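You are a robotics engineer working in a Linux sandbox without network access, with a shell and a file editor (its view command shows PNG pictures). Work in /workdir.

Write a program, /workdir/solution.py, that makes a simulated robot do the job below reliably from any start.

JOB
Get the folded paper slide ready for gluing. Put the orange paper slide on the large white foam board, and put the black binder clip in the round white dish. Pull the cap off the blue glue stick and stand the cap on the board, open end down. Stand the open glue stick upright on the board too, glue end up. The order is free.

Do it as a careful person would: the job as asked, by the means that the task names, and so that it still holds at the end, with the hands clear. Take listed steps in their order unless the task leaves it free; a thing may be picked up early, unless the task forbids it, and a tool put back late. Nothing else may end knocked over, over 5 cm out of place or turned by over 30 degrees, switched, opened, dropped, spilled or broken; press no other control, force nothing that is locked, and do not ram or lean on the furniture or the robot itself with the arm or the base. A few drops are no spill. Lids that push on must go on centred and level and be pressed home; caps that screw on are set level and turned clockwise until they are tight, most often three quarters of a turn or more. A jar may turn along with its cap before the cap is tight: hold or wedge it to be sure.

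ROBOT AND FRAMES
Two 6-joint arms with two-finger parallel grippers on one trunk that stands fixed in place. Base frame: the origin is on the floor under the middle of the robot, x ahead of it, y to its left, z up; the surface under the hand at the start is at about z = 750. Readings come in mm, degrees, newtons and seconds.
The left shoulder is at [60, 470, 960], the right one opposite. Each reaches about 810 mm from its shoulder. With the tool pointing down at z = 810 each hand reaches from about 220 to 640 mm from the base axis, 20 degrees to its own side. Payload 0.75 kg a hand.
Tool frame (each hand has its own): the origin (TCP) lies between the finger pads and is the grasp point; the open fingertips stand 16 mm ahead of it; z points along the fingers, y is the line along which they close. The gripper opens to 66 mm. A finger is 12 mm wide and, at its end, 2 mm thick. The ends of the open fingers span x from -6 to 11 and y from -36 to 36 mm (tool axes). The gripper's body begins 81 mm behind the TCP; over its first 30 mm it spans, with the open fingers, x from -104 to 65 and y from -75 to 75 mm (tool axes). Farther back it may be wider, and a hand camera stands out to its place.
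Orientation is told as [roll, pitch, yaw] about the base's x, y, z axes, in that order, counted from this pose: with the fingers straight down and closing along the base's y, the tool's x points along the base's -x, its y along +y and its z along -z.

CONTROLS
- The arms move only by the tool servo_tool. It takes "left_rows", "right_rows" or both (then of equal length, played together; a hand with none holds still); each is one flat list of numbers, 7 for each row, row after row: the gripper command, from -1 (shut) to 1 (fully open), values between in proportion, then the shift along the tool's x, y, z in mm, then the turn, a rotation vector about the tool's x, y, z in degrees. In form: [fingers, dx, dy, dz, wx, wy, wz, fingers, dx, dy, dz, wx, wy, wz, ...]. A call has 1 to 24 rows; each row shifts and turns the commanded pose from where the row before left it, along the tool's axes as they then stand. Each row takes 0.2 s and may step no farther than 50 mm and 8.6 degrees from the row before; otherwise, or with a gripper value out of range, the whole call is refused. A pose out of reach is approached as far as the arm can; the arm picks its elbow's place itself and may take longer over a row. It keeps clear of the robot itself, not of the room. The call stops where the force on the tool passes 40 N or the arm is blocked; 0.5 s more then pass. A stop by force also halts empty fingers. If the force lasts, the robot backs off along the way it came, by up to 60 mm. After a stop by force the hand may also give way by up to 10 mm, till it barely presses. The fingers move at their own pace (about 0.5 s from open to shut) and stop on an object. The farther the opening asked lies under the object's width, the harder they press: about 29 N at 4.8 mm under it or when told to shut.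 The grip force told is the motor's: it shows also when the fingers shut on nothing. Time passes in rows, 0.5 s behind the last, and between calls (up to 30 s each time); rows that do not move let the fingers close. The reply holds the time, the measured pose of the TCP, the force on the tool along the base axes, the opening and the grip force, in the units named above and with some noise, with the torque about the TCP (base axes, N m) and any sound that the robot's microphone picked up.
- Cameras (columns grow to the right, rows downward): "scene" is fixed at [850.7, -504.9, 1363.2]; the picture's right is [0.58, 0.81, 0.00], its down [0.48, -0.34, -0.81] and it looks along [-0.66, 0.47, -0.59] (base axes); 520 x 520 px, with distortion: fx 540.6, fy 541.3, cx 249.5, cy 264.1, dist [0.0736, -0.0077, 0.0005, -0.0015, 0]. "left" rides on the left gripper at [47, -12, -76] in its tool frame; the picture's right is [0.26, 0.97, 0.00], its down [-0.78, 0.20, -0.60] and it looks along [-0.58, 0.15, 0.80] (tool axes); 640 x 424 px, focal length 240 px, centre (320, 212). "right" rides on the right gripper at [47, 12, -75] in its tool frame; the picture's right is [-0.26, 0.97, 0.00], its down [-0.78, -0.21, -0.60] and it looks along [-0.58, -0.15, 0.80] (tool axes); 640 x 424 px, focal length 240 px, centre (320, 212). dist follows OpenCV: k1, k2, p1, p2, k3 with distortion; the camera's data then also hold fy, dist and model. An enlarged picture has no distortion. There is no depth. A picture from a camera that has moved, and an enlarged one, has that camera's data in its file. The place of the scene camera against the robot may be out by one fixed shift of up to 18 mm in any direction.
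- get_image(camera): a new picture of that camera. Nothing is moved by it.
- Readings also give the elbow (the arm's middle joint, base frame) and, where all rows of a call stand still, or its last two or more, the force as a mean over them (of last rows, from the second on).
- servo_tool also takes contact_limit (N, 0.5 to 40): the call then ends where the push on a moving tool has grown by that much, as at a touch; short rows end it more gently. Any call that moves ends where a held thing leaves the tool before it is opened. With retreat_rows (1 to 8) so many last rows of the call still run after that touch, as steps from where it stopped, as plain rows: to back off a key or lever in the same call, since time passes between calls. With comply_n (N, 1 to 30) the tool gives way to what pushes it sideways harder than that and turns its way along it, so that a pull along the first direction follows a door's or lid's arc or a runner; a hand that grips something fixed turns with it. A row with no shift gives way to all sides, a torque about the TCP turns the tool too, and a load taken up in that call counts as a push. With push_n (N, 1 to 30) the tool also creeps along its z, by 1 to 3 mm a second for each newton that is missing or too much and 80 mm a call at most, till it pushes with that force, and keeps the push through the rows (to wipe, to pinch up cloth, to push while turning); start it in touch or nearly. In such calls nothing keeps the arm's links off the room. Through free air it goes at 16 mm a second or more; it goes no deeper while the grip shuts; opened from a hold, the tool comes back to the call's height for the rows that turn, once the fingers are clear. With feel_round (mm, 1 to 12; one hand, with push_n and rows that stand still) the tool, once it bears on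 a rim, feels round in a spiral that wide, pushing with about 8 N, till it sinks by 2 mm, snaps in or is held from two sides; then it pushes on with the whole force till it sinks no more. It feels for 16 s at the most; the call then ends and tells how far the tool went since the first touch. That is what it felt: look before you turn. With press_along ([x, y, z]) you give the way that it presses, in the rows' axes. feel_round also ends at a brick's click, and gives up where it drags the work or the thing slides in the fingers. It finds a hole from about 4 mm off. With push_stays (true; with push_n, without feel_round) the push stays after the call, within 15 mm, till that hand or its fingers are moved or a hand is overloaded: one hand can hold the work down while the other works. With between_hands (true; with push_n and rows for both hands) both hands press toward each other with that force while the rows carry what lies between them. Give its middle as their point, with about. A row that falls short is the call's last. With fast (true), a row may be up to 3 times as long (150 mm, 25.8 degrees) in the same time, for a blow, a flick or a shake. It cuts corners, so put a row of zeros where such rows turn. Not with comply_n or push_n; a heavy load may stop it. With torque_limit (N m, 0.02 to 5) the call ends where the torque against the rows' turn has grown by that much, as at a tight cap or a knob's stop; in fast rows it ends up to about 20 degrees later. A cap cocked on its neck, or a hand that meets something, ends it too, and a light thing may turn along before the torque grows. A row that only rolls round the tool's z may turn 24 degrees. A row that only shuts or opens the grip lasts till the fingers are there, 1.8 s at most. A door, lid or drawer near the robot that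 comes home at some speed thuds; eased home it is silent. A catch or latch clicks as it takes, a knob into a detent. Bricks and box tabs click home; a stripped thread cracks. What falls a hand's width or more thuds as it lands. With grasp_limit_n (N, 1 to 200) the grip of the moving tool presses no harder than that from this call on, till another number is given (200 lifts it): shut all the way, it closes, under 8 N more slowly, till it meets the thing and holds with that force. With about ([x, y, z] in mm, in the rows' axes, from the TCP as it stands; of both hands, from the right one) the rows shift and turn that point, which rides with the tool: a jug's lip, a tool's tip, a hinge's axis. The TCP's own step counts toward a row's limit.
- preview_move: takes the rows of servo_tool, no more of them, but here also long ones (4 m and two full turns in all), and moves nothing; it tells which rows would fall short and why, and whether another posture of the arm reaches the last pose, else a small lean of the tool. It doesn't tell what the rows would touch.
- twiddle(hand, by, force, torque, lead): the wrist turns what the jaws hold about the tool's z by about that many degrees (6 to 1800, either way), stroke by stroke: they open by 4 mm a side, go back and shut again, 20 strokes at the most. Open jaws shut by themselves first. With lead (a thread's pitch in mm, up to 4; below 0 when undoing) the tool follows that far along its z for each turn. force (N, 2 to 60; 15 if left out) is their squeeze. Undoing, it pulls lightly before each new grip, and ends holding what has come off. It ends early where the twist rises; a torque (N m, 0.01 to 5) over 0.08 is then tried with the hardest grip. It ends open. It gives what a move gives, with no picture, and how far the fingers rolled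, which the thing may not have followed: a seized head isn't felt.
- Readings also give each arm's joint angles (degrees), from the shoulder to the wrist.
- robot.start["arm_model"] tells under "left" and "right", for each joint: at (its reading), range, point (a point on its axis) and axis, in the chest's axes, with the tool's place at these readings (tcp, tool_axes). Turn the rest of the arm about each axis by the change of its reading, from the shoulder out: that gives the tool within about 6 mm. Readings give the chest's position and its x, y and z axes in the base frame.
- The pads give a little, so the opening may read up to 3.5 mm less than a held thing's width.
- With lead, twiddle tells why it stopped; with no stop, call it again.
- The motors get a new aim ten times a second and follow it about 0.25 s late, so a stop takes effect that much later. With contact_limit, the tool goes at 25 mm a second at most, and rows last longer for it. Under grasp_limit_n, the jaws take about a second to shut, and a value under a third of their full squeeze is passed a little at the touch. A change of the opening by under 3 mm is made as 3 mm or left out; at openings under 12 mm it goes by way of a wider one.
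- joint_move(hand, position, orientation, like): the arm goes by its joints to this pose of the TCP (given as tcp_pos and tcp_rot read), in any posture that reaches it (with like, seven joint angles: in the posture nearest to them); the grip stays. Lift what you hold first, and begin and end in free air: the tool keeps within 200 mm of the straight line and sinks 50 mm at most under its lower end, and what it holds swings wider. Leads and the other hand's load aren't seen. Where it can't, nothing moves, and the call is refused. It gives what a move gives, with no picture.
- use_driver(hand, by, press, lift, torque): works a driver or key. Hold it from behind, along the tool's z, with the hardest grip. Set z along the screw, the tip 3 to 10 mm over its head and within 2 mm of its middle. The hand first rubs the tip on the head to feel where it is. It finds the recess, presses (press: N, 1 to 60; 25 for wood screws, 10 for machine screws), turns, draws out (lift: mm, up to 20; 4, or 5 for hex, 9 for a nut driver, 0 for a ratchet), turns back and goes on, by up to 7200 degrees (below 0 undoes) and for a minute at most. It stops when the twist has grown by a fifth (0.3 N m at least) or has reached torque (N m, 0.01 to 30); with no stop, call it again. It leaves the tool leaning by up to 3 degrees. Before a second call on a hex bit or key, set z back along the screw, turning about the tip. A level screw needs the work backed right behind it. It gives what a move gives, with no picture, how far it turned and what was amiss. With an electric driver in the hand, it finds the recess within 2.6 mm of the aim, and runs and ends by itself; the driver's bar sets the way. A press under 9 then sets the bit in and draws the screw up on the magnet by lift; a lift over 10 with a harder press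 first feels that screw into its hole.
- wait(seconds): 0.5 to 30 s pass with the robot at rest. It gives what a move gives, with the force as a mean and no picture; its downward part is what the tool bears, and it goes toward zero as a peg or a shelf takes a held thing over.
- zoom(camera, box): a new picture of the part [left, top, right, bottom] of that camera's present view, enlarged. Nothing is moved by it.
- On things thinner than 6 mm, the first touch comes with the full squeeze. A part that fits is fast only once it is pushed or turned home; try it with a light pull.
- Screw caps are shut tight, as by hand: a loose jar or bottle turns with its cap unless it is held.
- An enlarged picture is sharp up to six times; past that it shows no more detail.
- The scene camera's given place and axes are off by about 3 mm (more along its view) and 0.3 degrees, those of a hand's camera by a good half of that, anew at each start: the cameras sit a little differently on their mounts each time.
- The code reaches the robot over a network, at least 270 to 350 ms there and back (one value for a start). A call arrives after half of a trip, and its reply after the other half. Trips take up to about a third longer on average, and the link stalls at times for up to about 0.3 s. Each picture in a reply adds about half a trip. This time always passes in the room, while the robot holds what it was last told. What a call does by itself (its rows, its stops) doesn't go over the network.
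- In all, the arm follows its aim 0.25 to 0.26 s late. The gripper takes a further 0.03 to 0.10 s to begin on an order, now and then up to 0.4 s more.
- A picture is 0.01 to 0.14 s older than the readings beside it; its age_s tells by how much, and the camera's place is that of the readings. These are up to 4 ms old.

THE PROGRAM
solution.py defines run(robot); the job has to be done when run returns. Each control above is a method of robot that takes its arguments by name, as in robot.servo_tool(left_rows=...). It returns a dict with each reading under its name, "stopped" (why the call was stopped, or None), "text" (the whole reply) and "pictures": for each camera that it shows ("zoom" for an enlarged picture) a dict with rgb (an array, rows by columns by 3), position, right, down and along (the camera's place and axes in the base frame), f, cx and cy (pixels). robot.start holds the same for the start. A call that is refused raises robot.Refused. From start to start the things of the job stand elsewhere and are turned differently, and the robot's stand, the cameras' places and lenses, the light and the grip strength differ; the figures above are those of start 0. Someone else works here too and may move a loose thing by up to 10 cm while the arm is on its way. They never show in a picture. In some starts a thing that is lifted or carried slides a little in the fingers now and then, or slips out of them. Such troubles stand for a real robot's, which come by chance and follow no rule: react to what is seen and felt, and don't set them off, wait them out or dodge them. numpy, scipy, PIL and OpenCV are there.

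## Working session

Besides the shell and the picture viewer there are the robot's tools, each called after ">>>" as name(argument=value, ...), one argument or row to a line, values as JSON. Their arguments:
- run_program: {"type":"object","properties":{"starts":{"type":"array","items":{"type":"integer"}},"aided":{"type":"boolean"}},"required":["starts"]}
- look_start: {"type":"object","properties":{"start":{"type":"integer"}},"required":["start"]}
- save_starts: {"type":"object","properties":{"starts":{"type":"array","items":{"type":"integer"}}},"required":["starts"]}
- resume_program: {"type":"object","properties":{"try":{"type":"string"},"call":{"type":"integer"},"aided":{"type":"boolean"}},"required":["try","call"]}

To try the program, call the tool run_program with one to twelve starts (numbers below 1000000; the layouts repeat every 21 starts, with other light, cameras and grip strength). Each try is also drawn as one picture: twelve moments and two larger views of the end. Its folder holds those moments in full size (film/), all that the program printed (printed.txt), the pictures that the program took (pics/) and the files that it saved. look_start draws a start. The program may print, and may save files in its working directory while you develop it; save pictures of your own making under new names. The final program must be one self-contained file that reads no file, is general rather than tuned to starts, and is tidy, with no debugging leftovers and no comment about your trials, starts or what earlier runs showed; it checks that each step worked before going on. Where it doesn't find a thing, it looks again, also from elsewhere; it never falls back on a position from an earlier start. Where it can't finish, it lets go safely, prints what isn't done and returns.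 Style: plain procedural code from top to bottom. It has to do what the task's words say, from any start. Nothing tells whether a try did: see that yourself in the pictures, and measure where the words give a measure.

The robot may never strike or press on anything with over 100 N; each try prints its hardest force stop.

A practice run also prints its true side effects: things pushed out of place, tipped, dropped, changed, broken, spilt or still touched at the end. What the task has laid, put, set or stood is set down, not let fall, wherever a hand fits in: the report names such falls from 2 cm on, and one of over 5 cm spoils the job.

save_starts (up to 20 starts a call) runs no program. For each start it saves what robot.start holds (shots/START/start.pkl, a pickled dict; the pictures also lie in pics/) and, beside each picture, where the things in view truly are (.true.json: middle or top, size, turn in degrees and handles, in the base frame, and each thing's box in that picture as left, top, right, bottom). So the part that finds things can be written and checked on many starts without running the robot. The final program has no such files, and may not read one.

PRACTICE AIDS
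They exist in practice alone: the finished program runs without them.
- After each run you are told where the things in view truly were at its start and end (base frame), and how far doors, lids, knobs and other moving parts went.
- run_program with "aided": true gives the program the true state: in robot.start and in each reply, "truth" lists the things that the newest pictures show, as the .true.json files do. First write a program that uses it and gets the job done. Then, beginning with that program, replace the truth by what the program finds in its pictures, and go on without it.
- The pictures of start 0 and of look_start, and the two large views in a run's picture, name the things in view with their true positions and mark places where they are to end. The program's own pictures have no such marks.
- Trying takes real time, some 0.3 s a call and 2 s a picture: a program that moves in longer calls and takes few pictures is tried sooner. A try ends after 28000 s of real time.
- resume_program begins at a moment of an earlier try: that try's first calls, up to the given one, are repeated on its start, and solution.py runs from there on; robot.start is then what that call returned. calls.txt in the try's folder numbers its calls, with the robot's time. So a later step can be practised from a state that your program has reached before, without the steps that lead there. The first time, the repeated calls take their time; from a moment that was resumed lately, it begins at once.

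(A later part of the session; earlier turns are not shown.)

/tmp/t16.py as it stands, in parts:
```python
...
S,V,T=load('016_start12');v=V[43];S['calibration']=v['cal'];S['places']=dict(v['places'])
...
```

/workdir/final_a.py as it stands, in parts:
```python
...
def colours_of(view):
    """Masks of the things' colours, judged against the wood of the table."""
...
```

>>> run_program(
  starts=[3179,3201,3223,3245,3267,3289,3311,3333],
)

```text
start 3179: the program ran to its end; ended at 481 s after 246 calls; force stops 0; side effects: none; picture: runs/024_start3179/film.png
truly, at the start (base frame, mm): paper slide middle [506.0, 13.0, 761.0], its own corners [[450.0, 58.0, 758.0], [435.0, 23.0, 758.0], [544.0, -18.0, 750.0], [555.0, 7.0, 750.0]], 75% lying open; foam base board top [320.0, 150.0, 755.0], turned -90.0 degrees; binder clip middle [462.0, -89.0, 758.0], turned -90.0 degrees; ramekin middle [284.0, -242.0, 773.0], turned 63.0 degrees; glue stick middle [380.0, -80.0, 791.0], turned -90.0 degrees; foam base board middle [320.0, 150.0, 752.0], turned -90.0 degrees; glue stick cap middle [380.0, -80.0, 822.0], turned -90.0 degrees; paper swim ring middle [435.0, -365.0, 750.0], its own corners [[424.0, -354.0, 750.0], [424.0, -376.0, 750.0], [446.0, -376.0, 750.0], [446.0, -354.0, 750.0]], 100% lying open; wooden parasol stand middle [500.0, -395.0, 763.0], turned -90.0 degrees; paper swim ring middle [430.0, -435.0, 750.0], its own corners [[419.0, -424.0, 750.0], [419.0, -446.0, 750.0], [441.0, -446.0, 750.0], [441.0, -424.0, 750.0]], 100% lying open; blue glue stick knob middle [380.0, -80.0, 756.0], turned to -0.0 degrees (shut 0.0, open 720.0); black binder clip upper wire middle [462.0, -96.0, 766.0], turned to -0.0 degrees (shut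 0.0, open 160.0); black binder clip lower wire middle [462.0, -101.0, 751.0], turned to -0.0 degrees (shut 0.0, open 160.0); black binder clip jaw middle [462.0, -87.0, 758.0], turned to -0.0 degrees (shut 0.0, open 38.0); paper parasol middle [612.0, -176.0, 774.0], turned -75.0 degrees; paper pool middle [619.0, 235.0, 767.0], turned -80.0 degrees
truly, at the end (base frame, mm): paper slide middle [334.0, 201.0, 765.0], its own corners [[276.0, 243.0, 763.0], [263.0, 207.0, 763.0], [374.0, 171.0, 755.0], [384.0, 197.0, 755.0]], 74% lying open; foam base board top [329.0, 150.0, 755.0], turned -89.0 degrees; binder clip middle [286.0, -241.0, 766.0], turned -91.0 degrees; ramekin middle [285.0, -242.0, 773.0], turned 63.0 degrees; glue stick middle [328.0, 71.0, 796.0], turned -70.0 degrees; paper swim ring middle [430.0, -435.0, 750.0], its own corners [[419.0, -424.0, 750.0], [419.0, -446.0, 750.0], [441.0, -446.0, 750.0], [441.0, -424.0, 750.0]], 100% lying open; black binder clip upper wire middle [286.0, -248.0, 774.0], turned to -0.0 degrees (shut 0.0, open 160.0); paper swim ring middle [435.0, -365.0, 750.0], its own corners [[424.0, -354.0, 750.0], [424.0, -376.0, 750.0], [446.0, -376.0, 750.0], [446.0, -354.0, 750.0]], 100% lying open; black binder clip lower wire middle [286.0, -253.0, 759.0], turned to -0.0 degrees (shut 0.0, open 160.0); black binder clip jaw middle [286.0, -239.0, 766.0], turned to -0.0 degrees (shut 0.0, open 38.0); wooden parasol stand middle [500.0, -395.0, 763.0], turned -90.0 degrees; craft paper sheet middle [512.0, 435.0, 750.0], its own corners [[411.0, 514.0, 750.0], [403.0, 367.0, 750.0], [613.0, 355.0, 750.0], [621.0, 503.0, 750.0]], 100% lying open; foam base board middle [329.0, 150.0, 752.0], turned -89.0 degrees; glue stick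 cap middle [326.0, 127.0, 766.0], turned -77.0 degrees; hot glue rod middle [647.0, -552.0, 868.0], slid to 0.0 (shut 0.0, open 45.0); blue glue stick glue middle [328.0, 71.0, 805.0], slid to -0.0 (shut 0.0, open 8.0)
truly, parts that move: blue glue stick knob turns from 0 (shut) to 720 (open) degrees: -0 at the start, -0 to 0.1 on the way, -0 at the end; black binder clip upper wire turns from 0 (shut) to 160 (open) degrees: -0 at the start, -0 to -0 on the way, -0 at the end; black binder clip lower wire turns from 0 (shut) to 160 (open) degrees: -0 at the start, -0 to 0.1 on the way, -0 at the end; black binder clip jaw turns from 0 (shut) to 38 (open) degrees: -0 at the start, -0 to -0 on the way, -0 at the end; hot glue rod slides from 0 (shut) to 45 (open) mm: 0 at the start, 0 to 0 on the way, 0 at the end; glue gun switch slides from 0 (shut) to 8 (open) mm: 0 at the start, 0 to 0 on the way, 0 at the end; blue glue stick glue slides from 0 (shut) to 8 (open) mm: -0 at the start, -0 to -0 on the way, -0 at the end
all done

start 3201: the program ran to its end; ended at 655 s after 351 calls; force stops 0; side effects: none; picture: runs/024_start3201/film.png
truly, at the start (base frame, mm): paper slide middle [506.0, 113.0, 761.0], its own corners [[450.0, 158.0, 758.0], [435.0, 123.0, 758.0], [544.0, 82.0, 750.0], [555.0, 107.0, 750.0]], 75% lying open; foam base board top [320.0, 250.0, 755.0], turned -90.0 degrees; binder clip middle [515.0, 36.0, 758.0], turned -33.0 degrees; ramekin middle [285.0, -251.0, 773.0], turned -163.0 degrees; glue stick middle [380.0, 20.0, 791.0], turned -90.0 degrees; glue stick cap middle [380.0, 20.0, 822.0], turned -90.0 degrees; blue glue stick knob middle [380.0, 20.0, 756.0], turned to -0.0 degrees (shut 0.0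, open 720.0); foam base board middle [320.0, 250.0, 752.0], turned -90.0 degrees; paper swim ring middle [435.0, -265.0, 750.0], its own corners [[424.0, -254.0, 750.0], [424.0, -276.0, 750.0], [446.0, -276.0, 750.0], [446.0, -254.0, 750.0]], 100% lying open; paper swim ring middle [543.0, -52.0, 750.0], its own corners [[532.0, -41.0, 750.0], [532.0, -63.0, 750.0], [554.0, -63.0, 750.0], [554.0, -41.0, 750.0]], 100% lying open; black binder clip upper wire middle [520.0, 32.0, 766.0], turned to -0.0 degrees (shut 0.0, open 160.0); paper air bed middle [546.0, -48.0, 750.0], its own corners [[530.0, -43.0, 750.0], [536.0, -62.0, 750.0], [566.0, -51.0, 750.0], [560.0, -33.0, 750.0]], 100% lying open; black binder clip jaw middle [513.0, 37.0, 758.0], turned to -0.0 degrees (shut 0.0, open 38.0); wooden parasol stand middle [500.0, -295.0, 763.0], turned -90.0 degrees; black binder clip lower wire middle [525.0, 29.0, 751.0], turned to -0.0 degrees (shut 0.0, open 160.0); paper swim ring middle [430.0, -335.0, 750.0], its own corners [[419.0, -324.0, 750.0], [419.0, -346.0, 750.0], [441.0, -346.0, 750.0], [441.0, -324.0, 750.0]], 100% lying open
truly, at the end (base frame, mm): paper slide middle [334.0, 300.0, 766.0], its own corners [[276.0, 342.0, 763.0], [262.0, 306.0, 763.0], [373.0, 270.0, 755.0], [383.0, 296.0, 755.0]], 74% lying open; foam base board top [324.0, 248.0, 755.0], turned -90.0 degrees; binder clip middle [285.0, -247.0, 766.0], turned -34.0 degrees; ramekin middle [285.0, -249.0, 773.0], turned -164.0 degrees; glue stick middle [327.0, 168.0, 796.0], turned -91.0 degrees; black binder clip upper wire middle [290.0, -251.0, 774.0], turned to -0.0 degrees (shut 0.0, open 160.0); black binder clip jaw middle [283.0, -246.0, 766.0], turned to -0.0 degrees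 (shut 0.0, open 38.0); black binder clip lower wire middle [295.0, -254.0, 759.0], turned to -0.0 degrees (shut 0.0, open 160.0); paper swim ring middle [430.0, -335.0, 750.0], its own corners [[419.0, -324.0, 750.0], [419.0, -346.0, 750.0], [441.0, -346.0, 750.0], [441.0, -324.0, 750.0]], 100% lying open; foam base board middle [324.0, 248.0, 752.0], turned -90.0 degrees; glue stick cap middle [324.0, 225.0, 766.0], turned -103.0 degrees; blue glue stick glue middle [327.0, 168.0, 805.0], slid to 0.0 (shut 0.0, open 8.0); paper swim ring middle [435.0, -265.0, 750.0], its own corners [[424.0, -254.0, 750.0], [424.0, -276.0, 750.0], [446.0, -276.0, 750.0], [446.0, -254.0, 750.0]], 100% lying open; craft paper sheet middle [512.0, 535.0, 750.0], its own corners [[411.0, 614.0, 750.0], [403.0, 467.0, 750.0], [613.0, 455.0, 750.0], [621.0, 603.0, 750.0]], 100% lying open; wooden parasol stand middle [500.0, -295.0, 763.0], turned -90.0 degrees; blue glue stick knob middle [327.0, 168.0, 761.0], turned to 3.7 degrees (shut 0.0, open 720.0)
truly, parts that move: blue glue stick knob turns from 0 (shut) to 720 (open) degrees: -0 at the start, -0 to 3.7 on the way, 3.7 at the end; black binder clip upper wire turns from 0 (shut) to 160 (open) degrees: -0 at the start, -0 to -0 on the way, -0 at the end; black binder clip jaw turns from 0 (shut) to 38 (open) degrees: -0 at the start, -0 to -0 on the way, -0 at the end; black binder clip lower wire turns from 0 (shut) to 160 (open) degrees: -0 at the start, -0 to 0.1 on the way, -0 at the end; hot glue rod slides from 0 (shut) to 45 (open) mm: 0 at the start, 0 to 0 on the way, 0 at the end; glue gun switch slides from 0 (shut) to 8 (open) mm: 0 at the start, 0 to 0 on the way, 0 at the end; glue gun trigger slides from 0 (shut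) to 10 (open) mm: -0 at the start, -0 to -0 on the way, -0 at the end; blue glue stick glue slides from 0 (shut) to 8 (open) mm: 0 at the start, 0 to 0 on the way, 0 at the end
the shut stick does not show where it was
the shut stick does not show where it was
all done

start 3223: the program ran to its end; ended at 475 s after 263 calls; force stops 0; side effects: none; picture: runs/024_start3223/film.png
truly, at the start (base frame, mm): paper slide middle [506.0, 63.0, 761.0], its own corners [[450.0, 108.0, 758.0], [435.0, 73.0, 758.0], [544.0, 32.0, 750.0], [555.0, 57.0, 750.0]], 75% lying open; foam base board top [320.0, 200.0, 755.0], turned -90.0 degrees; binder clip middle [497.0, -30.0, 758.0], turned -104.0 degrees; ramekin middle [331.0, -339.0, 773.0], turned 16.0 degrees; glue stick middle [380.0, -30.0, 791.0], turned -90.0 degrees; glue stick cap middle [380.0, -30.0, 822.0], turned -90.0 degrees; foam base board middle [320.0, 200.0, 752.0], turned -90.0 degrees; blue glue stick knob middle [380.0, -30.0, 756.0], turned to -0.0 degrees (shut 0.0, open 720.0); black binder clip upper wire middle [495.0, -36.0, 766.0], turned to -0.0 degrees (shut 0.0, open 160.0); black binder clip jaw middle [497.0, -28.0, 758.0], turned to -0.0 degrees (shut 0.0, open 38.0); paper swim ring middle [435.0, -315.0, 750.0], its own corners [[424.0, -304.0, 750.0], [424.0, -326.0, 750.0], [446.0, -326.0, 750.0], [446.0, -304.0, 750.0]], 100% lying open; paper swim ring middle [543.0, -102.0, 750.0], its own corners [[532.0, -91.0, 750.0], [532.0, -113.0, 750.0], [554.0, -113.0, 750.0], [554.0, -91.0, 750.0]], 100% lying open; paper air bed middle [546.0, -98.0, 750.0], its own corners [[530.0, -93.0, 750.0], [536.0, -112.0, 750.0], [566.0, -101.0, 750.0], [560.0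, -83.0, 750.0]], 100% lying open
truly, at the end (base frame, mm): paper slide middle [328.0, 248.0, 766.0], its own corners [[271.0, 291.0, 763.0], [257.0, 255.0, 763.0], [367.0, 218.0, 755.0], [378.0, 244.0, 755.0]], 74% lying open; foam base board top [321.0, 200.0, 755.0], turned -90.0 degrees; binder clip middle [337.0, -340.0, 766.0], turned -106.0 degrees; ramekin middle [335.0, -338.0, 773.0], turned 14.0 degrees; glue stick middle [325.0, 114.0, 796.0], turned -87.0 degrees; black binder clip upper wire middle [335.0, -346.0, 774.0], turned to -0.0 degrees (shut 0.0, open 160.0); black binder clip jaw middle [338.0, -338.0, 766.0], turned to -0.0 degrees (shut 0.0, open 38.0); black binder clip lower wire middle [334.0, -351.0, 759.0], turned to -0.0 degrees (shut 0.0, open 160.0); paper swim ring middle [430.0, -385.0, 750.0], its own corners [[419.0, -374.0, 750.0], [419.0, -396.0, 750.0], [441.0, -396.0, 750.0], [441.0, -374.0, 750.0]], 100% lying open; paper swim ring middle [435.0, -315.0, 750.0], its own corners [[424.0, -304.0, 750.0], [424.0, -326.0, 750.0], [446.0, -326.0, 750.0], [446.0, -304.0, 750.0]], 100% lying open; wooden parasol stand middle [500.0, -345.0, 763.0], turned -90.0 degrees; craft paper sheet middle [512.0, 485.0, 750.0], its own corners [[411.0, 564.0, 750.0], [403.0, 417.0, 750.0], [613.0, 405.0, 750.0], [621.0, 553.0, 750.0]], 100% lying open; foam base board middle [321.0, 200.0, 752.0], turned -90.0 degrees; glue stick cap middle [318.0, 168.0, 766.0], turned -91.0 degrees; blue glue stick glue middle [325.0, 114.0, 805.0], slid to 0.0 (shut 0.0, open 8.0); hot glue rod middle [647.0, -502.0, 868.0], slid to 0.0 (shut 0.0, open 45.0)
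truly, parts that move: blue glue stick knob turns from 0 (shut) to 720 (open) degrees: -0 at the start, -0 to 0.1 on the way, 0.1 at the end; black binder clip upper wire turns from 0 (shut) to 160 (open) degrees: -0 at the start, -0 to -0 on the way, -0 at the end; black binder clip jaw turns from 0 (shut) to 38 (open) degrees: -0 at the start, -0 to -0 on the way, -0 at the end; black binder clip lower wire turns from 0 (shut) to 160 (open) degrees: -0 at the start, -0 to 0.1 on the way, -0 at the end; hot glue rod slides from 0 (shut) to 45 (open) mm: 0 at the start, 0 to 0 on the way, 0 at the end; glue gun switch slides from 0 (shut) to 8 (open) mm: 0 at the start, 0 to 0 on the way, 0 at the end; glue gun trigger slides from 0 (shut) to 10 (open) mm: -0 at the start, -0 to -0 on the way, -0 at the end; blue glue stick glue slides from 0 (shut) to 8 (open) mm: 0 at the start, 0 to 0 on the way, 0 at the end
all done

start 3245: the program ran to its end; ended at 468 s after 252 calls; force stops 0; side effects: none; picture: runs/024_start3245/film.png
truly, at the start (base frame, mm): paper slide middle [506.0, 63.0, 761.0], its own corners [[450.0, 108.0, 758.0], [435.0, 73.0, 758.0], [544.0, 32.0, 750.0], [555.0, 57.0, 750.0]], 75% lying open; foam base board top [320.0, 200.0, 755.0], turned -90.0 degrees; binder clip middle [474.0, -1.0, 758.0], turned -136.0 degrees; ramekin middle [424.0, -115.0, 773.0], turned 48.0 degrees; glue stick middle [380.0, -30.0, 791.0], turned -90.0 degrees; foam base board middle [320.0, 200.0, 752.0], turned -90.0 degrees; glue stick cap middle [380.0, -30.0, 822.0], turned -90.0 degrees; black binder clip upper wire middle [469.0, -6.0, 766.0], turned to -0.0 degrees (shut 0.0, open 160.0); black binder clip jaw middle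 [475.0, 0.0, 758.0], turned to -0.0 degrees (shut 0.0, open 38.0); blue glue stick knob middle [380.0, -30.0, 756.0], turned to -0.0 degrees (shut 0.0, open 720.0); black binder clip lower wire middle [465.0, -9.0, 751.0], turned to -0.0 degrees (shut 0.0, open 160.0); paper pool middle [619.0, 285.0, 767.0], turned -80.0 degrees; paper air bed middle [546.0, -98.0, 750.0], its own corners [[530.0, -93.0, 750.0], [536.0, -112.0, 750.0], [566.0, -101.0, 750.0], [560.0, -83.0, 750.0]], 100% lying open; paper swim ring middle [543.0, -102.0, 750.0], its own corners [[532.0, -91.0, 750.0], [532.0, -113.0, 750.0], [554.0, -113.0, 750.0], [554.0, -91.0, 750.0]], 100% lying open; coloured pencil middle [711.0, 101.0, 753.0], turned 3.0 degrees; coloured pencil middle [712.0, 93.0, 753.0], turned 3.0 degrees
truly, at the end (base frame, mm): paper slide middle [332.0, 249.0, 766.0], its own corners [[274.0, 291.0, 763.0], [260.0, 255.0, 763.0], [371.0, 219.0, 755.0], [381.0, 245.0, 755.0]], 73% lying open; foam base board top [321.0, 200.0, 755.0], turned -90.0 degrees; ramekin middle [424.0, -115.0, 773.0], turned 48.0 degrees; glue stick middle [324.0, 119.0, 796.0], turned -88.0 degrees; paper swim ring middle [430.0, -385.0, 750.0], its own corners [[419.0, -374.0, 750.0], [419.0, -396.0, 750.0], [441.0, -396.0, 750.0], [441.0, -374.0, 750.0]], 100% lying open; paper swim ring middle [435.0, -315.0, 750.0], its own corners [[424.0, -304.0, 750.0], [424.0, -326.0, 750.0], [446.0, -326.0, 750.0], [446.0, -304.0, 750.0]], 100% lying open; wooden parasol stand middle [500.0, -345.0, 763.0], turned -90.0 degrees; craft paper sheet middle [512.0, 485.0, 750.0], its own corners [[411.0, 564.0, 750.0], [403.0, 417.0, 750.0], [613.0, 405.0, 750.0], [621.0, 553.0, 750.0]], 100% lying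 open; foam base board middle [321.0, 200.0, 752.0], turned -90.0 degrees; glue stick cap middle [322.0, 170.0, 766.0], turned -90.0 degrees; blue glue stick glue middle [324.0, 119.0, 805.0], slid to 0.0 (shut 0.0, open 8.0); hot glue rod middle [647.0, -502.0, 868.0], slid to 0.0 (shut 0.0, open 45.0); blue glue stick knob middle [324.0, 119.0, 761.0], turned to 1.1 degrees (shut 0.0, open 720.0); glue gun switch middle [653.0, -541.0, 889.0], slid to 0.0 (shut 0.0, open 8.0); black binder clip upper wire middle [418.0, -124.0, 774.0], turned to -0.0 degrees (shut 0.0, open 160.0); black binder clip jaw middle [424.0, -118.0, 766.0], turned to -0.0 degrees (shut 0.0, open 38.0)
truly, parts that move: black binder clip upper wire turns from 0 (shut) to 160 (open) degrees: -0 at the start, -0 to -0 on the way, -0 at the end; black binder clip jaw turns from 0 (shut) to 38 (open) degrees: -0 at the start, -0 to -0 on the way, -0 at the end; blue glue stick knob turns from 0 (shut) to 720 (open) degrees: -0 at the start, -0 to 1.1 on the way, 1.1 at the end; black binder clip lower wire turns from 0 (shut) to 160 (open) degrees: -0 at the start, -0 to 0.1 on the way, -0 at the end; hot glue rod slides from 0 (shut) to 45 (open) mm: 0 at the start, 0 to 0 on the way, 0 at the end; glue gun switch slides from 0 (shut) to 8 (open) mm: 0 at the start, 0 to 0 on the way, 0 at the end; glue gun trigger slides from 0 (shut) to 10 (open) mm: -0 at the start, -0 to -0 on the way, -0 at the end; blue glue stick glue slides from 0 (shut) to 8 (open) mm: 0 at the start, 0 to 0 on the way, 0 at the end
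all done

start 3267: the program ran to its end; ended at 472 s after 247 calls; force stops 0; side effects: none; picture: runs/024_start3267/film.png
truly, at the start (base frame, mm): paper slide middle [506.0, 13.0, 761.0], its own corners [[450.0, 58.0, 758.0], [435.0, 23.0, 758.0], [544.0, -18.0, 750.0], [555.0, 7.0, 750.0]], 75% lying open; foam base board top [320.0, 150.0, 755.0], turned -90.0 degrees; binder clip middle [495.0, -145.0, 758.0], turned 0.0 degrees; ramekin middle [291.0, -285.0, 773.0], turned -91.0 degrees; glue stick middle [380.0, -80.0, 791.0], turned -90.0 degrees; glue stick cap middle [380.0, -80.0, 822.0], turned -90.0 degrees; foam base board middle [320.0, 150.0, 752.0], turned -90.0 degrees; blue glue stick knob middle [380.0, -80.0, 756.0], turned to -0.0 degrees (shut 0.0, open 720.0); black binder clip upper wire middle [502.0, -145.0, 766.0], turned to -0.0 degrees (shut 0.0, open 160.0); black binder clip jaw middle [493.0, -145.0, 758.0], turned to -0.0 degrees (shut 0.0, open 38.0); black binder clip lower wire middle [507.0, -145.0, 751.0], turned to -0.0 degrees (shut 0.0, open 160.0); paper swim ring middle [543.0, -152.0, 750.0], its own corners [[532.0, -141.0, 750.0], [532.0, -163.0, 750.0], [554.0, -163.0, 750.0], [554.0, -141.0, 750.0]], 100% lying open; paper air bed middle [546.0, -148.0, 750.0], its own corners [[530.0, -143.0, 750.0], [536.0, -162.0, 750.0], [566.0, -151.0, 750.0], [560.0, -133.0, 750.0]], 100% lying open; paper swim ring middle [435.0, -365.0, 750.0], its own corners [[424.0, -354.0, 750.0], [424.0, -376.0, 750.0], [446.0, -376.0, 750.0], [446.0, -354.0, 750.0]], 100% lying open; paper pool middle [619.0, 235.0, 767.0], turned -80.0 degrees; paper parasol middle [612.0, -176.0, 774.0], turned -75.0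 degrees
truly, at the end (base frame, mm): paper slide middle [327.0, 203.0, 766.0], its own corners [[268.0, 243.0, 763.0], [256.0, 207.0, 763.0], [367.0, 175.0, 755.0], [376.0, 201.0, 755.0]], 73% lying open; foam base board top [321.0, 150.0, 755.0], turned -90.0 degrees; binder clip middle [291.0, -285.0, 766.0], turned 2.0 degrees; ramekin middle [291.0, -285.0, 773.0], turned -91.0 degrees; glue stick middle [325.0, 72.0, 796.0], turned -69.0 degrees; black binder clip upper wire middle [297.0, -285.0, 774.0], turned to -0.0 degrees (shut 0.0, open 160.0); black binder clip jaw middle [288.0, -285.0, 766.0], turned to -0.0 degrees (shut 0.0, open 38.0); black binder clip lower wire middle [302.0, -284.0, 759.0], turned to 0.0 degrees (shut 0.0, open 160.0); paper swim ring middle [430.0, -435.0, 750.0], its own corners [[419.0, -424.0, 750.0], [419.0, -446.0, 750.0], [441.0, -446.0, 750.0], [441.0, -424.0, 750.0]], 100% lying open; paper swim ring middle [435.0, -365.0, 750.0], its own corners [[424.0, -354.0, 750.0], [424.0, -376.0, 750.0], [446.0, -376.0, 750.0], [446.0, -354.0, 750.0]], 100% lying open; wooden parasol stand middle [500.0, -395.0, 763.0], turned -90.0 degrees; craft paper sheet middle [512.0, 435.0, 750.0], its own corners [[411.0, 514.0, 750.0], [403.0, 367.0, 750.0], [613.0, 355.0, 750.0], [621.0, 503.0, 750.0]], 100% lying open; foam base board middle [321.0, 150.0, 752.0], turned -90.0 degrees; glue stick cap middle [320.0, 121.0, 766.0], turned -70.0 degrees; hot glue rod middle [647.0, -552.0, 868.0], slid to 0.0 (shut 0.0, open 45.0); glue gun switch middle [653.0, -591.0, 889.0], slid to 0.0 (shut 0.0, open 8.0)
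truly, parts that move: blue glue stick knob turns from 0 (shut) to 720 (open) degrees: -0 at the start, -0 to 0.2 on the way, 0.2 at the end; black binder clip upper wire turns from 0 (shut) to 160 (open) degrees: -0 at the start, -0 to -0 on the way, -0 at the end; black binder clip jaw turns from 0 (shut) to 38 (open) degrees: -0 at the start, -0 to -0 on the way, -0 at the end; black binder clip lower wire turns from 0 (shut) to 160 (open) degrees: -0 at the start, -0 to 0.1 on the way, 0 at the end; hot glue rod slides from 0 (shut) to 45 (open) mm: 0 at the start, 0 to 0 on the way, 0 at the end; glue gun switch slides from 0 (shut) to 8 (open) mm: 0 at the start, 0 to 0 on the way, 0 at the end; blue glue stick glue slides from 0 (shut) to 8 (open) mm: 0 at the start, 0 to 0 on the way, 0 at the end
all done

start 3289: the program ran to its end; ended at 548 s after 287 calls; force stops 0; side effects: none; picture: runs/024_start3289/film.png
truly, at the start (base frame, mm): paper slide middle [506.0, 63.0, 761.0], its own corners [[450.0, 108.0, 758.0], [435.0, 73.0, 758.0], [544.0, 32.0, 750.0], [555.0, 57.0, 750.0]], 75% lying open; foam base board top [320.0, 200.0, 755.0], turned -90.0 degrees; binder clip middle [603.0, 135.0, 758.0], turned -70.0 degrees; ramekin middle [246.0, -256.0, 773.0], turned 125.0 degrees; glue stick middle [380.0, -30.0, 791.0], turned -90.0 degrees; glue stick cap middle [380.0, -30.0, 822.0], turned -90.0 degrees; blue glue stick knob middle [380.0, -30.0, 756.0], turned to -0.0 degrees (shut 0.0, open 720.0); foam base board middle [320.0, 200.0, 752.0], turned -90.0 degrees; paper swim ring middle [543.0, -102.0, 750.0], its own corners [[532.0, -91.0, 750.0], [532.0, -113.0, 750.0], [554.0, -113.0, 750.0], [554.0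, -91.0, 750.0]], 100% lying open; paper air bed middle [546.0, -98.0, 750.0], its own corners [[530.0, -93.0, 750.0], [536.0, -112.0, 750.0], [566.0, -101.0, 750.0], [560.0, -83.0, 750.0]], 100% lying open; paper swim ring middle [435.0, -315.0, 750.0], its own corners [[424.0, -304.0, 750.0], [424.0, -326.0, 750.0], [446.0, -326.0, 750.0], [446.0, -304.0, 750.0]], 100% lying open; paper parasol middle [612.0, -126.0, 774.0], turned -75.0 degrees; wooden parasol stand middle [500.0, -345.0, 763.0], turned -90.0 degrees; paper swim ring middle [430.0, -385.0, 750.0], its own corners [[419.0, -374.0, 750.0], [419.0, -396.0, 750.0], [441.0, -396.0, 750.0], [441.0, -374.0, 750.0]], 100% lying open; black binder clip upper wire middle [605.0, 129.0, 766.0], turned to -0.0 degrees (shut 0.0, open 160.0); black binder clip jaw middle [602.0, 137.0, 758.0], turned to -0.0 degrees (shut 0.0, open 38.0)
truly, at the end (base frame, mm): paper slide middle [331.0, 250.0, 766.0], its own corners [[273.0, 291.0, 763.0], [260.0, 255.0, 763.0], [371.0, 221.0, 755.0], [380.0, 247.0, 755.0]], 73% lying open; foam base board top [323.0, 198.0, 755.0], turned -90.0 degrees; binder clip middle [252.0, -251.0, 766.0], turned -72.0 degrees; ramekin middle [248.0, -253.0, 773.0], turned 123.0 degrees; glue stick middle [329.0, 115.0, 796.0], turned -90.0 degrees; paper swim ring middle [430.0, -385.0, 750.0], its own corners [[419.0, -374.0, 750.0], [419.0, -396.0, 750.0], [441.0, -396.0, 750.0], [441.0, -374.0, 750.0]], 100% lying open; black binder clip upper wire middle [253.0, -257.0, 774.0], turned to -0.0 degrees (shut 0.0, open 160.0); black binder clip lower wire middle [255.0, -262.0, 759.0], turned to -0.0 degrees (shut 0.0, open 160.0); black binder clip jaw middle [251.0, -249.0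, 766.0], turned to -0.0 degrees (shut 0.0, open 38.0); paper swim ring middle [435.0, -315.0, 750.0], its own corners [[424.0, -304.0, 750.0], [424.0, -326.0, 750.0], [446.0, -326.0, 750.0], [446.0, -304.0, 750.0]], 100% lying open; wooden parasol stand middle [500.0, -345.0, 763.0], turned -90.0 degrees; craft paper sheet middle [512.0, 485.0, 750.0], its own corners [[411.0, 564.0, 750.0], [403.0, 417.0, 750.0], [613.0, 405.0, 750.0], [621.0, 553.0, 750.0]], 100% lying open; foam base board middle [323.0, 198.0, 752.0], turned -90.0 degrees; glue stick cap middle [322.0, 169.0, 766.0], turned -88.0 degrees; blue glue stick glue middle [329.0, 115.0, 805.0], slid to 0.0 (shut 0.0, open 8.0); hot glue rod middle [647.0, -502.0, 868.0], slid to 0.0 (shut 0.0, open 45.0)
truly, parts that move: blue glue stick knob turns from 0 (shut) to 720 (open) degrees: -0 at the start, -0 to 0.5 on the way, 0.3 at the end; black binder clip upper wire turns from 0 (shut) to 160 (open) degrees: -0 at the start, -0 to -0 on the way, -0 at the end; black binder clip jaw turns from 0 (shut) to 38 (open) degrees: -0 at the start, -0 to -0 on the way, -0 at the end; glue gun switch slides from 0 (shut) to 8 (open) mm: 0 at the start, 0 to 0 on the way, 0 at the end; hot glue rod slides from 0 (shut) to 45 (open) mm: 0 at the start, 0 to 0 on the way, 0 at the end; glue gun trigger slides from 0 (shut) to 10 (open) mm: -0 at the start, -0 to -0 on the way, -0 at the end; black binder clip lower wire turns from 0 (shut) to 160 (open) degrees: -0 at the start, -0 to 0.1 on the way, -0 at the end; blue glue stick glue slides from 0 (shut) to 8 (open) mm: 0 at the start, 0 to 0 on the way, 0 at the end
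all done

start 3311: the program ran to its end; ended at 521 s after 283 calls; force stops 0; side effects: none; picture: runs/024_start3311/film.png
truly, at the start (base frame, mm): paper slide middle [506.0, 113.0, 761.0], its own corners [[450.0, 158.0, 758.0], [435.0, 123.0, 758.0], [544.0, 82.0, 750.0], [555.0, 107.0, 750.0]], 75% lying open; foam base board top [320.0, 250.0, 755.0], turned -90.0 degrees; binder clip middle [494.0, 20.0, 758.0], turned -24.0 degrees; ramekin middle [314.0, -80.0, 773.0], turned 72.0 degrees; glue stick middle [380.0, 20.0, 791.0], turned -90.0 degrees; glue stick cap middle [380.0, 20.0, 822.0], turned -90.0 degrees; blue glue stick knob middle [380.0, 20.0, 756.0], turned to -0.0 degrees (shut 0.0, open 720.0); black binder clip upper wire middle [500.0, 17.0, 766.0], turned to -0.0 degrees (shut 0.0, open 160.0); paper swim ring middle [435.0, -265.0, 750.0], its own corners [[424.0, -254.0, 750.0], [424.0, -276.0, 750.0], [446.0, -276.0, 750.0], [446.0, -254.0, 750.0]], 100% lying open; foam base board middle [320.0, 250.0, 752.0], turned -90.0 degrees; black binder clip jaw middle [492.0, 21.0, 758.0], turned to -0.0 degrees (shut 0.0, open 38.0); black binder clip lower wire middle [505.0, 15.0, 751.0], turned to -0.0 degrees (shut 0.0, open 160.0); paper swim ring middle [543.0, -52.0, 750.0], its own corners [[532.0, -41.0, 750.0], [532.0, -63.0, 750.0], [554.0, -63.0, 750.0], [554.0, -41.0, 750.0]], 100% lying open; paper air bed middle [546.0, -48.0, 750.0], its own corners [[530.0, -43.0, 750.0], [536.0, -62.0, 750.0], [566.0, -51.0, 750.0], [560.0, -33.0, 750.0]], 100% lying open; wooden parasol stand middle [500.0, -295.0, 763.0], turned -90.0 degrees; paper swim ring middle [430.0, -335.0, 750.0], its own corners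 [[419.0, -324.0, 750.0], [419.0, -346.0, 750.0], [441.0, -346.0, 750.0], [441.0, -324.0, 750.0]], 100% lying open
truly, at the end (base frame, mm): paper slide middle [331.0, 302.0, 766.0], its own corners [[273.0, 343.0, 763.0], [260.0, 307.0, 763.0], [370.0, 272.0, 755.0], [380.0, 298.0, 755.0]], 73% lying open; foam base board top [322.0, 250.0, 755.0], turned -90.0 degrees; binder clip middle [318.0, -81.0, 766.0], turned -64.0 degrees; ramekin middle [315.0, -80.0, 773.0], turned 73.0 degrees; glue stick middle [320.0, 171.0, 796.0], turned -90.0 degrees; paper swim ring middle [430.0, -335.0, 750.0], its own corners [[419.0, -324.0, 750.0], [419.0, -346.0, 750.0], [441.0, -346.0, 750.0], [441.0, -324.0, 750.0]], 100% lying open; foam base board middle [322.0, 250.0, 752.0], turned -90.0 degrees; glue stick cap middle [322.0, 224.0, 766.0], turned -90.0 degrees; blue glue stick glue middle [320.0, 171.0, 805.0], slid to -0.0 (shut 0.0, open 8.0); craft paper sheet middle [512.0, 535.0, 750.0], its own corners [[411.0, 614.0, 750.0], [403.0, 467.0, 750.0], [613.0, 456.0, 750.0], [621.0, 603.0, 750.0]], 100% lying open; wooden parasol stand middle [500.0, -295.0, 763.0], turned -90.0 degrees; blue glue stick knob middle [320.0, 171.0, 761.0], turned to 0.0 degrees (shut 0.0, open 720.0); hot glue rod middle [647.0, -452.0, 868.0], slid to 0.0 (shut 0.0, open 45.0); glue gun switch middle [653.0, -491.0, 889.0], slid to 0.0 (shut 0.0, open 8.0); hot glue gun middle [660.0, -540.0, 818.0], turned -82.0 degrees; glue gun trigger middle [658.0, -529.0, 831.0], slid to -0.0 (shut 0.0, open 10.0)
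truly, parts that move: blue glue stick knob turns from 0 (shut) to 720 (open) degrees: -0 at the start, -0 to -0 on the way, 0 at the end; black binder clip upper wire turns from 0 (shut) to 160 (open) degrees: -0 at the start, -0 to -0 on the way, -0 at the end; black binder clip jaw turns from 0 (shut) to 38 (open) degrees: -0 at the start, -0 to -0 on the way, -0 at the end; black binder clip lower wire turns from 0 (shut) to 160 (open) degrees: -0 at the start, -0 to 0.1 on the way, -0 at the end; hot glue rod slides from 0 (shut) to 45 (open) mm: 0 at the start, 0 to 0 on the way, 0 at the end; glue gun switch slides from 0 (shut) to 8 (open) mm: 0 at the start, 0 to 0 on the way, 0 at the end; glue gun trigger slides from 0 (shut) to 10 (open) mm: -0 at the start, -0 to -0 on the way, -0 at the end; blue glue stick glue slides from 0 (shut) to 8 (open) mm: -0 at the start, -0 to -0 on the way, -0 at the end
all done

start 3333: the program ran to its end; ended at 503 s after 264 calls; force stops 0; side effects: none; picture: runs/024_start3333/film.png
truly, at the start (base frame, mm): paper slide middle [506.0, 63.0, 761.0], its own corners [[450.0, 108.0, 758.0], [435.0, 73.0, 758.0], [544.0, 32.0, 750.0], [555.0, 57.0, 750.0]], 75% lying open; foam base board top [320.0, 200.0, 755.0], turned -90.0 degrees; binder clip middle [493.0, -17.0, 758.0], turned 22.0 degrees; ramekin middle [373.0, -176.0, 773.0], turned 69.0 degrees; glue stick middle [380.0, -30.0, 791.0], turned -90.0 degrees; glue stick cap middle [380.0, -30.0, 822.0], turned -90.0 degrees; blue glue stick knob middle [380.0, -30.0, 756.0], turned to -0.0 degrees (shut 0.0, open 720.0); black binder clip upper wire middle [499.0, -15.0, 766.0], turned to -0.0 degrees (shut 0.0, open 160.0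); black binder clip jaw middle [491.0, -18.0, 758.0], turned to -0.0 degrees (shut 0.0, open 38.0); black binder clip lower wire middle [504.0, -13.0, 751.0], turned to -0.0 degrees (shut 0.0, open 160.0); paper swim ring middle [543.0, -102.0, 750.0], its own corners [[532.0, -91.0, 750.0], [532.0, -113.0, 750.0], [554.0, -113.0, 750.0], [554.0, -91.0, 750.0]], 100% lying open; paper air bed middle [546.0, -98.0, 750.0], its own corners [[530.0, -93.0, 750.0], [536.0, -112.0, 750.0], [566.0, -101.0, 750.0], [560.0, -83.0, 750.0]], 100% lying open; paper swim ring middle [435.0, -315.0, 750.0], its own corners [[424.0, -304.0, 750.0], [424.0, -326.0, 750.0], [446.0, -326.0, 750.0], [446.0, -304.0, 750.0]], 100% lying open; paper parasol middle [612.0, -126.0, 774.0], turned -75.0 degrees; foam base board middle [320.0, 200.0, 752.0], turned -90.0 degrees; wooden parasol stand middle [500.0, -345.0, 763.0], turned -90.0 degrees
truly, at the end (base frame, mm): paper slide middle [327.0, 252.0, 766.0], its own corners [[268.0, 292.0, 763.0], [256.0, 256.0, 763.0], [367.0, 224.0, 755.0], [376.0, 250.0, 755.0]], 73% lying open; foam base board top [321.0, 200.0, 755.0], turned -90.0 degrees; binder clip middle [372.0, -176.0, 766.0], turned 22.0 degrees; ramekin middle [373.0, -176.0, 773.0], turned 69.0 degrees; glue stick middle [325.0, 122.0, 796.0], turned -92.0 degrees; paper swim ring middle [430.0, -385.0, 750.0], its own corners [[419.0, -374.0, 750.0], [419.0, -396.0, 750.0], [441.0, -396.0, 750.0], [441.0, -374.0, 750.0]], 100% lying open; paper swim ring middle [435.0, -315.0, 750.0], its own corners [[424.0, -304.0, 750.0], [424.0, -326.0, 750.0], [446.0, -326.0, 750.0], [446.0, -304.0, 750.0]], 100% lying open; wooden parasol stand middle [500.0, -345.0, 763.0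], turned -90.0 degrees; craft paper sheet middle [512.0, 485.0, 750.0], its own corners [[411.0, 564.0, 750.0], [403.0, 417.0, 750.0], [613.0, 405.0, 750.0], [621.0, 553.0, 750.0]], 100% lying open; foam base board middle [321.0, 200.0, 752.0], turned -90.0 degrees; black binder clip upper wire middle [378.0, -174.0, 774.0], turned to 0.0 degrees (shut 0.0, open 160.0); black binder clip jaw middle [370.0, -177.0, 766.0], turned to -0.0 degrees (shut 0.0, open 38.0); glue stick cap middle [315.0, 171.0, 766.0], turned -91.0 degrees; blue glue stick glue middle [325.0, 122.0, 805.0], slid to 0.0 (shut 0.0, open 8.0); hot glue rod middle [647.0, -502.0, 868.0], slid to 0.0 (shut 0.0, open 45.0); glue gun switch middle [653.0, -541.0, 889.0], slid to 0.0 (shut 0.0, open 8.0)
truly, parts that move: blue glue stick knob turns from 0 (shut) to 720 (open) degrees: -0 at the start, -0 to 0.6 on the way, 0.6 at the end; black binder clip upper wire turns from 0 (shut) to 160 (open) degrees: -0 at the start, -0 to -0 on the way, 0 at the end; black binder clip jaw turns from 0 (shut) to 38 (open) degrees: -0 at the start, -0 to -0 on the way, -0 at the end; black binder clip lower wire turns from 0 (shut) to 160 (open) degrees: -0 at the start, -0 to 0.1 on the way, -0 at the end; hot glue rod slides from 0 (shut) to 45 (open) mm: 0 at the start, 0 to 0 on the way, 0 at the end; glue gun switch slides from 0 (shut) to 8 (open) mm: 0 at the start, 0 to 0 on the way, 0 at the end; glue gun trigger slides from 0 (shut) to 10 (open) mm: -0 at the start, -0 to -0 on the way, -0 at the end; blue glue stick glue slides from 0 (shut) to 8 (open) mm: 0 at the start, 0 to 0 on the way, 0 at the end
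all done
```

View /workdir/runs/024_start3201/film.png

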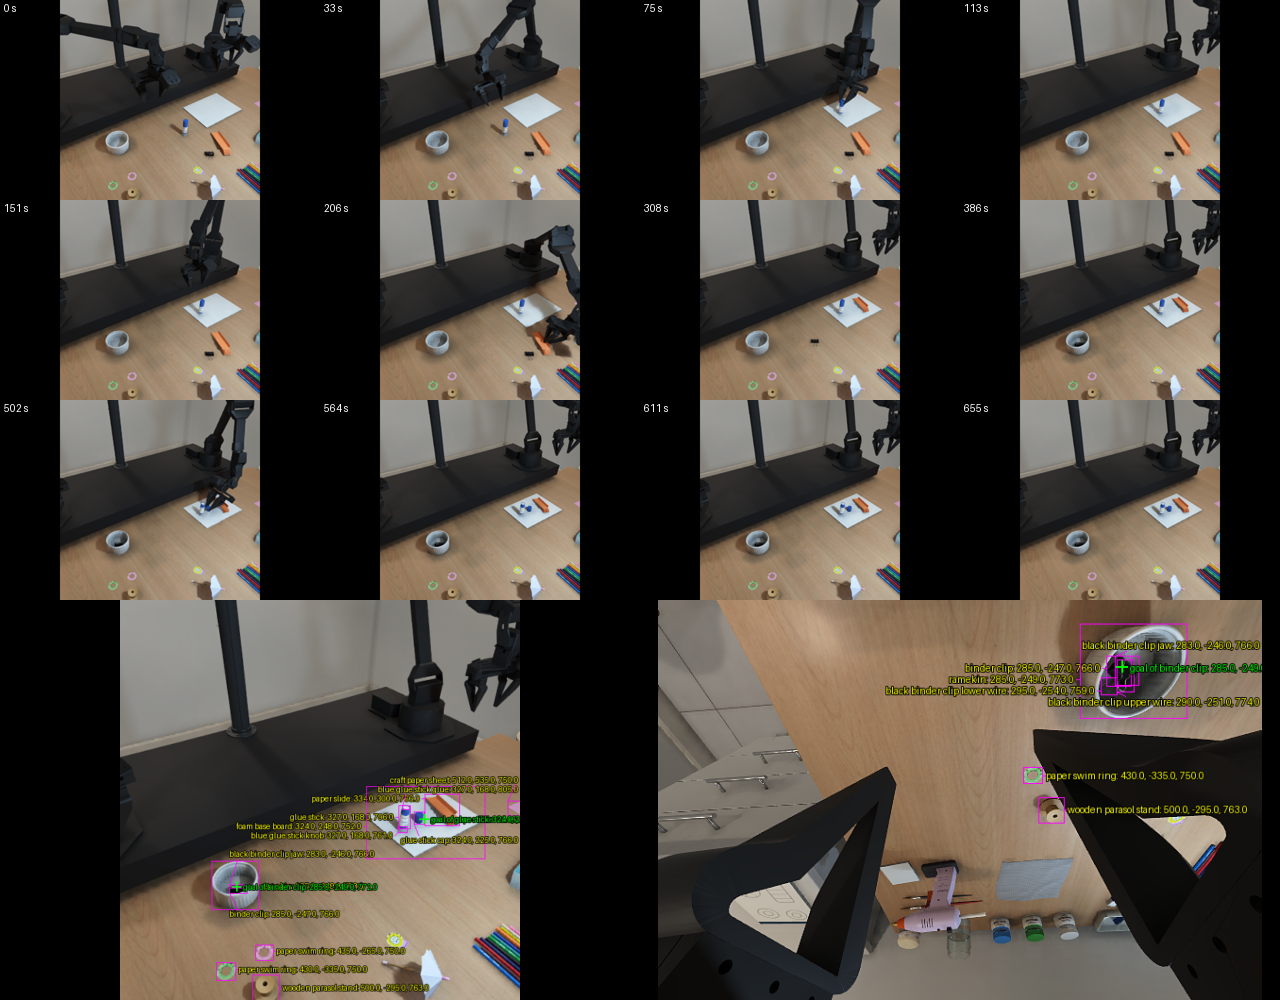

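```bash
cd /workdir; cut -c1-110 runs/024_start3201/calls.txt | grep -v servo_tool | head -70; ls runs/024_start3201/pics | grep png | head -60 | tr '\n' ' '; cat mont.py
```

```text
1 0.2 s zoom
2 0.7 s zoom
3 1.2 s zoom
4 1.8 s zoom
5 2.3 s zoom
6 2.8 s zoom
7 3.3 s zoom
8 3.8 s zoom
10 7.1 s get_image
12 11.9 s get_image
13 13.1 s get_image
14 17.2 s get_image
16 21.5 s get_image
19 27.2 s get_image
23 36.6 s get_image
27 48.0 s get_image
29 51.2 s get_image
38 64.2 s get_image
40 68.5 s get_image
43 71.5 s get_image
46 74.8 s get_image
51 85.2 s get_image
54 91.4 s get_image
57 97.5 s get_image
60 106.8 s get_image
65 121.4 s get_image
69 133.7 s get_image
71 138.2 s get_image
74 144.4 s get_image
77 153.3 s get_image
84 170.5 s get_image
88 182.7 s get_image
90 187.3 s get_image
92 191.7 s get_image
96 197.5 s get_image
99 201.8 s get_image
107 213.4 s get_image
110 220.8 s get_image
113 224.1 s get_image
116 227.4 s get_image
121 236.3 s get_image
124 242.2 s get_image
126 244.8 s get_image
128 248.1 s get_image
130 252.4 s get_image
132 254.4 s get_image
135 262.2 s get_image
141 271.1 s get_image
143 274.1 s get_image
152 286.8 s get_image
154 291.2 s get_image
157 294.3 s get_image
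159 296.4 s get_image
165 308.1 s get_image
167 312.4 s get_image
169 314.4 s get_image
171 318.6 s get_image
178 329.8 s get_image
181 334.1 s get_image
190 346.7 s get_image
192 352.6 s get_image
195 356.4 s get_image
198 359.5 s get_image
204 373.7 s get_image
207 379.9 s get_image
209 381.9 s get_image
211 385.6 s get_image
214 391.1 s get_image
217 397.3 s get_image
220 406.2 s get_image
000_left.png 000_right.png 000_scene.png 001_zoom.png 002_zoom.png 003_zoom.png 004_zoom.png 005_zoom.png 006_zoom.png 007_zoom.png 008_zoom.png 011_left.png 013_right.png 015_scene.png 016_scene.png 018_left.png 022_left.png 027_left.png 032_left.png 035_left.png 046_left.png 049_left.png 052_left.png 056_left.png 062_scene.png 066_left.png 070_left.png 074_left.png 081_right.png 087_scene.png 089_left.png 093_left.png 097_left.png 106_right.png 111_scene.png 113_left.png 115_left.png 120_left.png 123_left.png 132_left.png 136_left.png 139_left.png 142_left.png 148_scene.png 151_left.png 153_left.png 155_scene.png 157_right.png 159_right.png 163_left.png 169_left.png 171_left.png 181_left.png 184_left.png 187_left.png 189_left.png 196_scene.png 198_right.png 200_right.png 202_right.png import sys
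from PIL import Image
def mont(files,out,cols=3,scale=1.0):
    ims=[Image.open(f).convert('RGB') for f in files]
    ims=[i.resize((int(i.width*scale),int(i.height*scale)),Image.LANCZOS) for i in ims]
    w=max(i.width for i in ims);h=max(i.height for i in ims)
    rows=(len(ims)+cols-1)//cols
    M=Image.new('RGB',(w*cols,h*rows))
    for k,i in enumerate(ims): M.paste(i,((k%cols)*w,(k//cols)*h))
    M.save(out)
if __name__=='__main__':
    mont(sys.argv[4:],sys.argv[1],int(sys.argv[2]),float(sys.argv[3]))
```

```bash
cd /workdir && ls runs/024_start3201/pics | grep png | tail -n +60 | tr '\n' ' '; P=runs/024_start3201/pics; python3 mont.py /tmp/a.png 2 1 $P/074_left.png $P/081_right.png $P/097_left.png $P/106_right.png
```

```text
202_right.png 210_right.png 213_right.png 223_right.png 225_right.png 228_right.png 231_right.png 238_scene.png 241_right.png 243_right.png 245_scene.png 248_left.png 251_left.png 255_left.png 262_right.png 265_right.png 273_left.png 275_left.png 300_left.png 308_left.png 310_left.png 315_left.png 320_left.png 326_scene.png 329_left.png 332_left.png 334_left.png 336_scene.png 338_left.png 341_left.png 344_left.png 346_scene.png 348_left.png 350_left.png 352_scene.png 355_right.png 357_right.png 359_scene.png 361_left.png 364_left.png 367_left.png 369_scene.png 371_left.png 374_left.png 377_left.png 379_scene.png 381_left.png 383_left.png 385_scene.png 387_right.png 389_right.png 
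```

View /tmp/a.png

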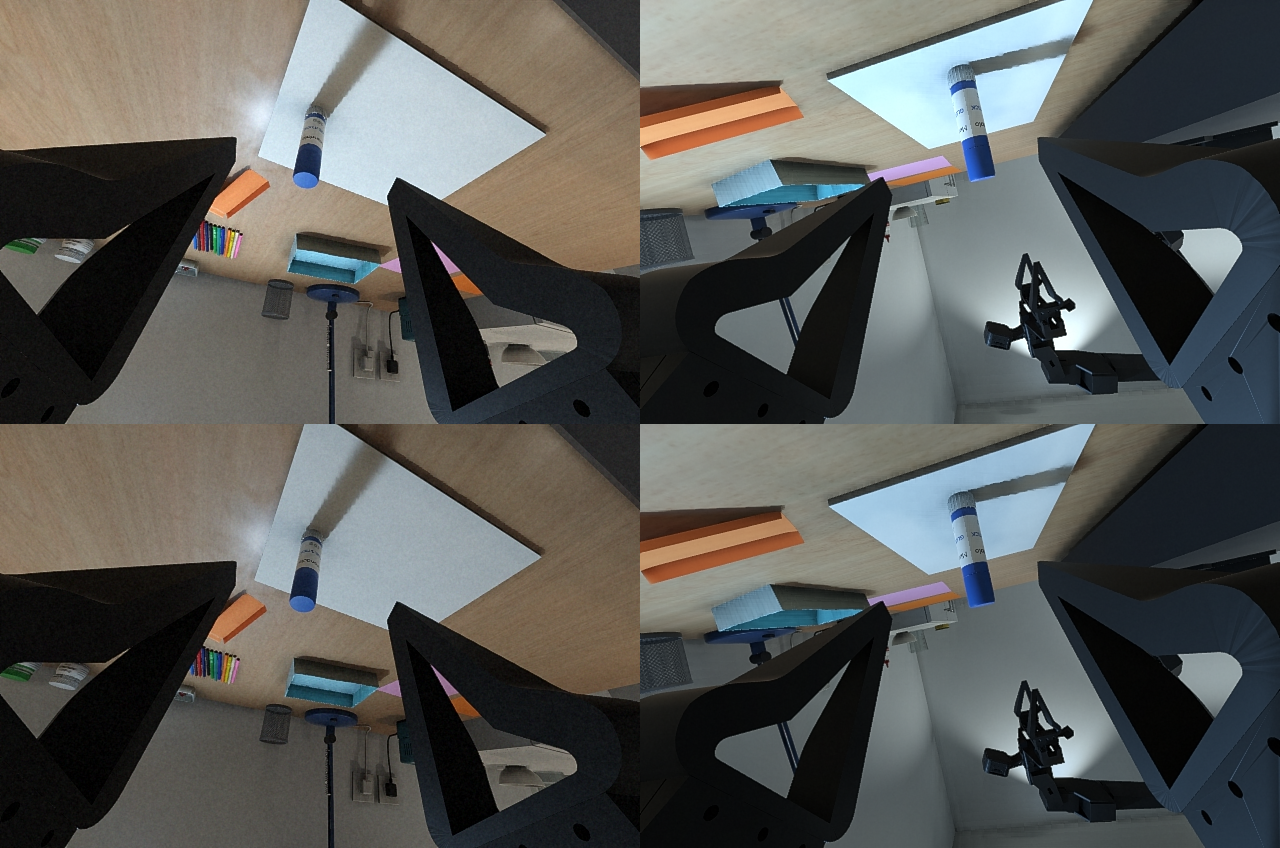

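```bash
cd /workdir && cat > msk.py <<'E'
import sys,numpy as np,cv2
from PIL import Image
import final_a as S
rows=[]
for f in sys.argv[1:]:
    rgb=np.array(Image.open(f).convert('RGB'));c=S.colours_of({'rgb':rgb})
    w=np.clip((-c['warmth'])/2*255,0,255).astype(np.uint8)
    o=rgb.copy();o[c['blue']]=(255,0,255)
    rows.append(np.hstack([o,cv2.applyColorMap(w,cv2.COLORMAP_JET)[...,::-1]]))
Image.fromarray(np.vstack(rows)).save('/tmp/a.png')
E
P=runs/024_start3201/pics; python3 msk.py $P/081_right.png $P/262_right.png
```

```text
(no output)
```

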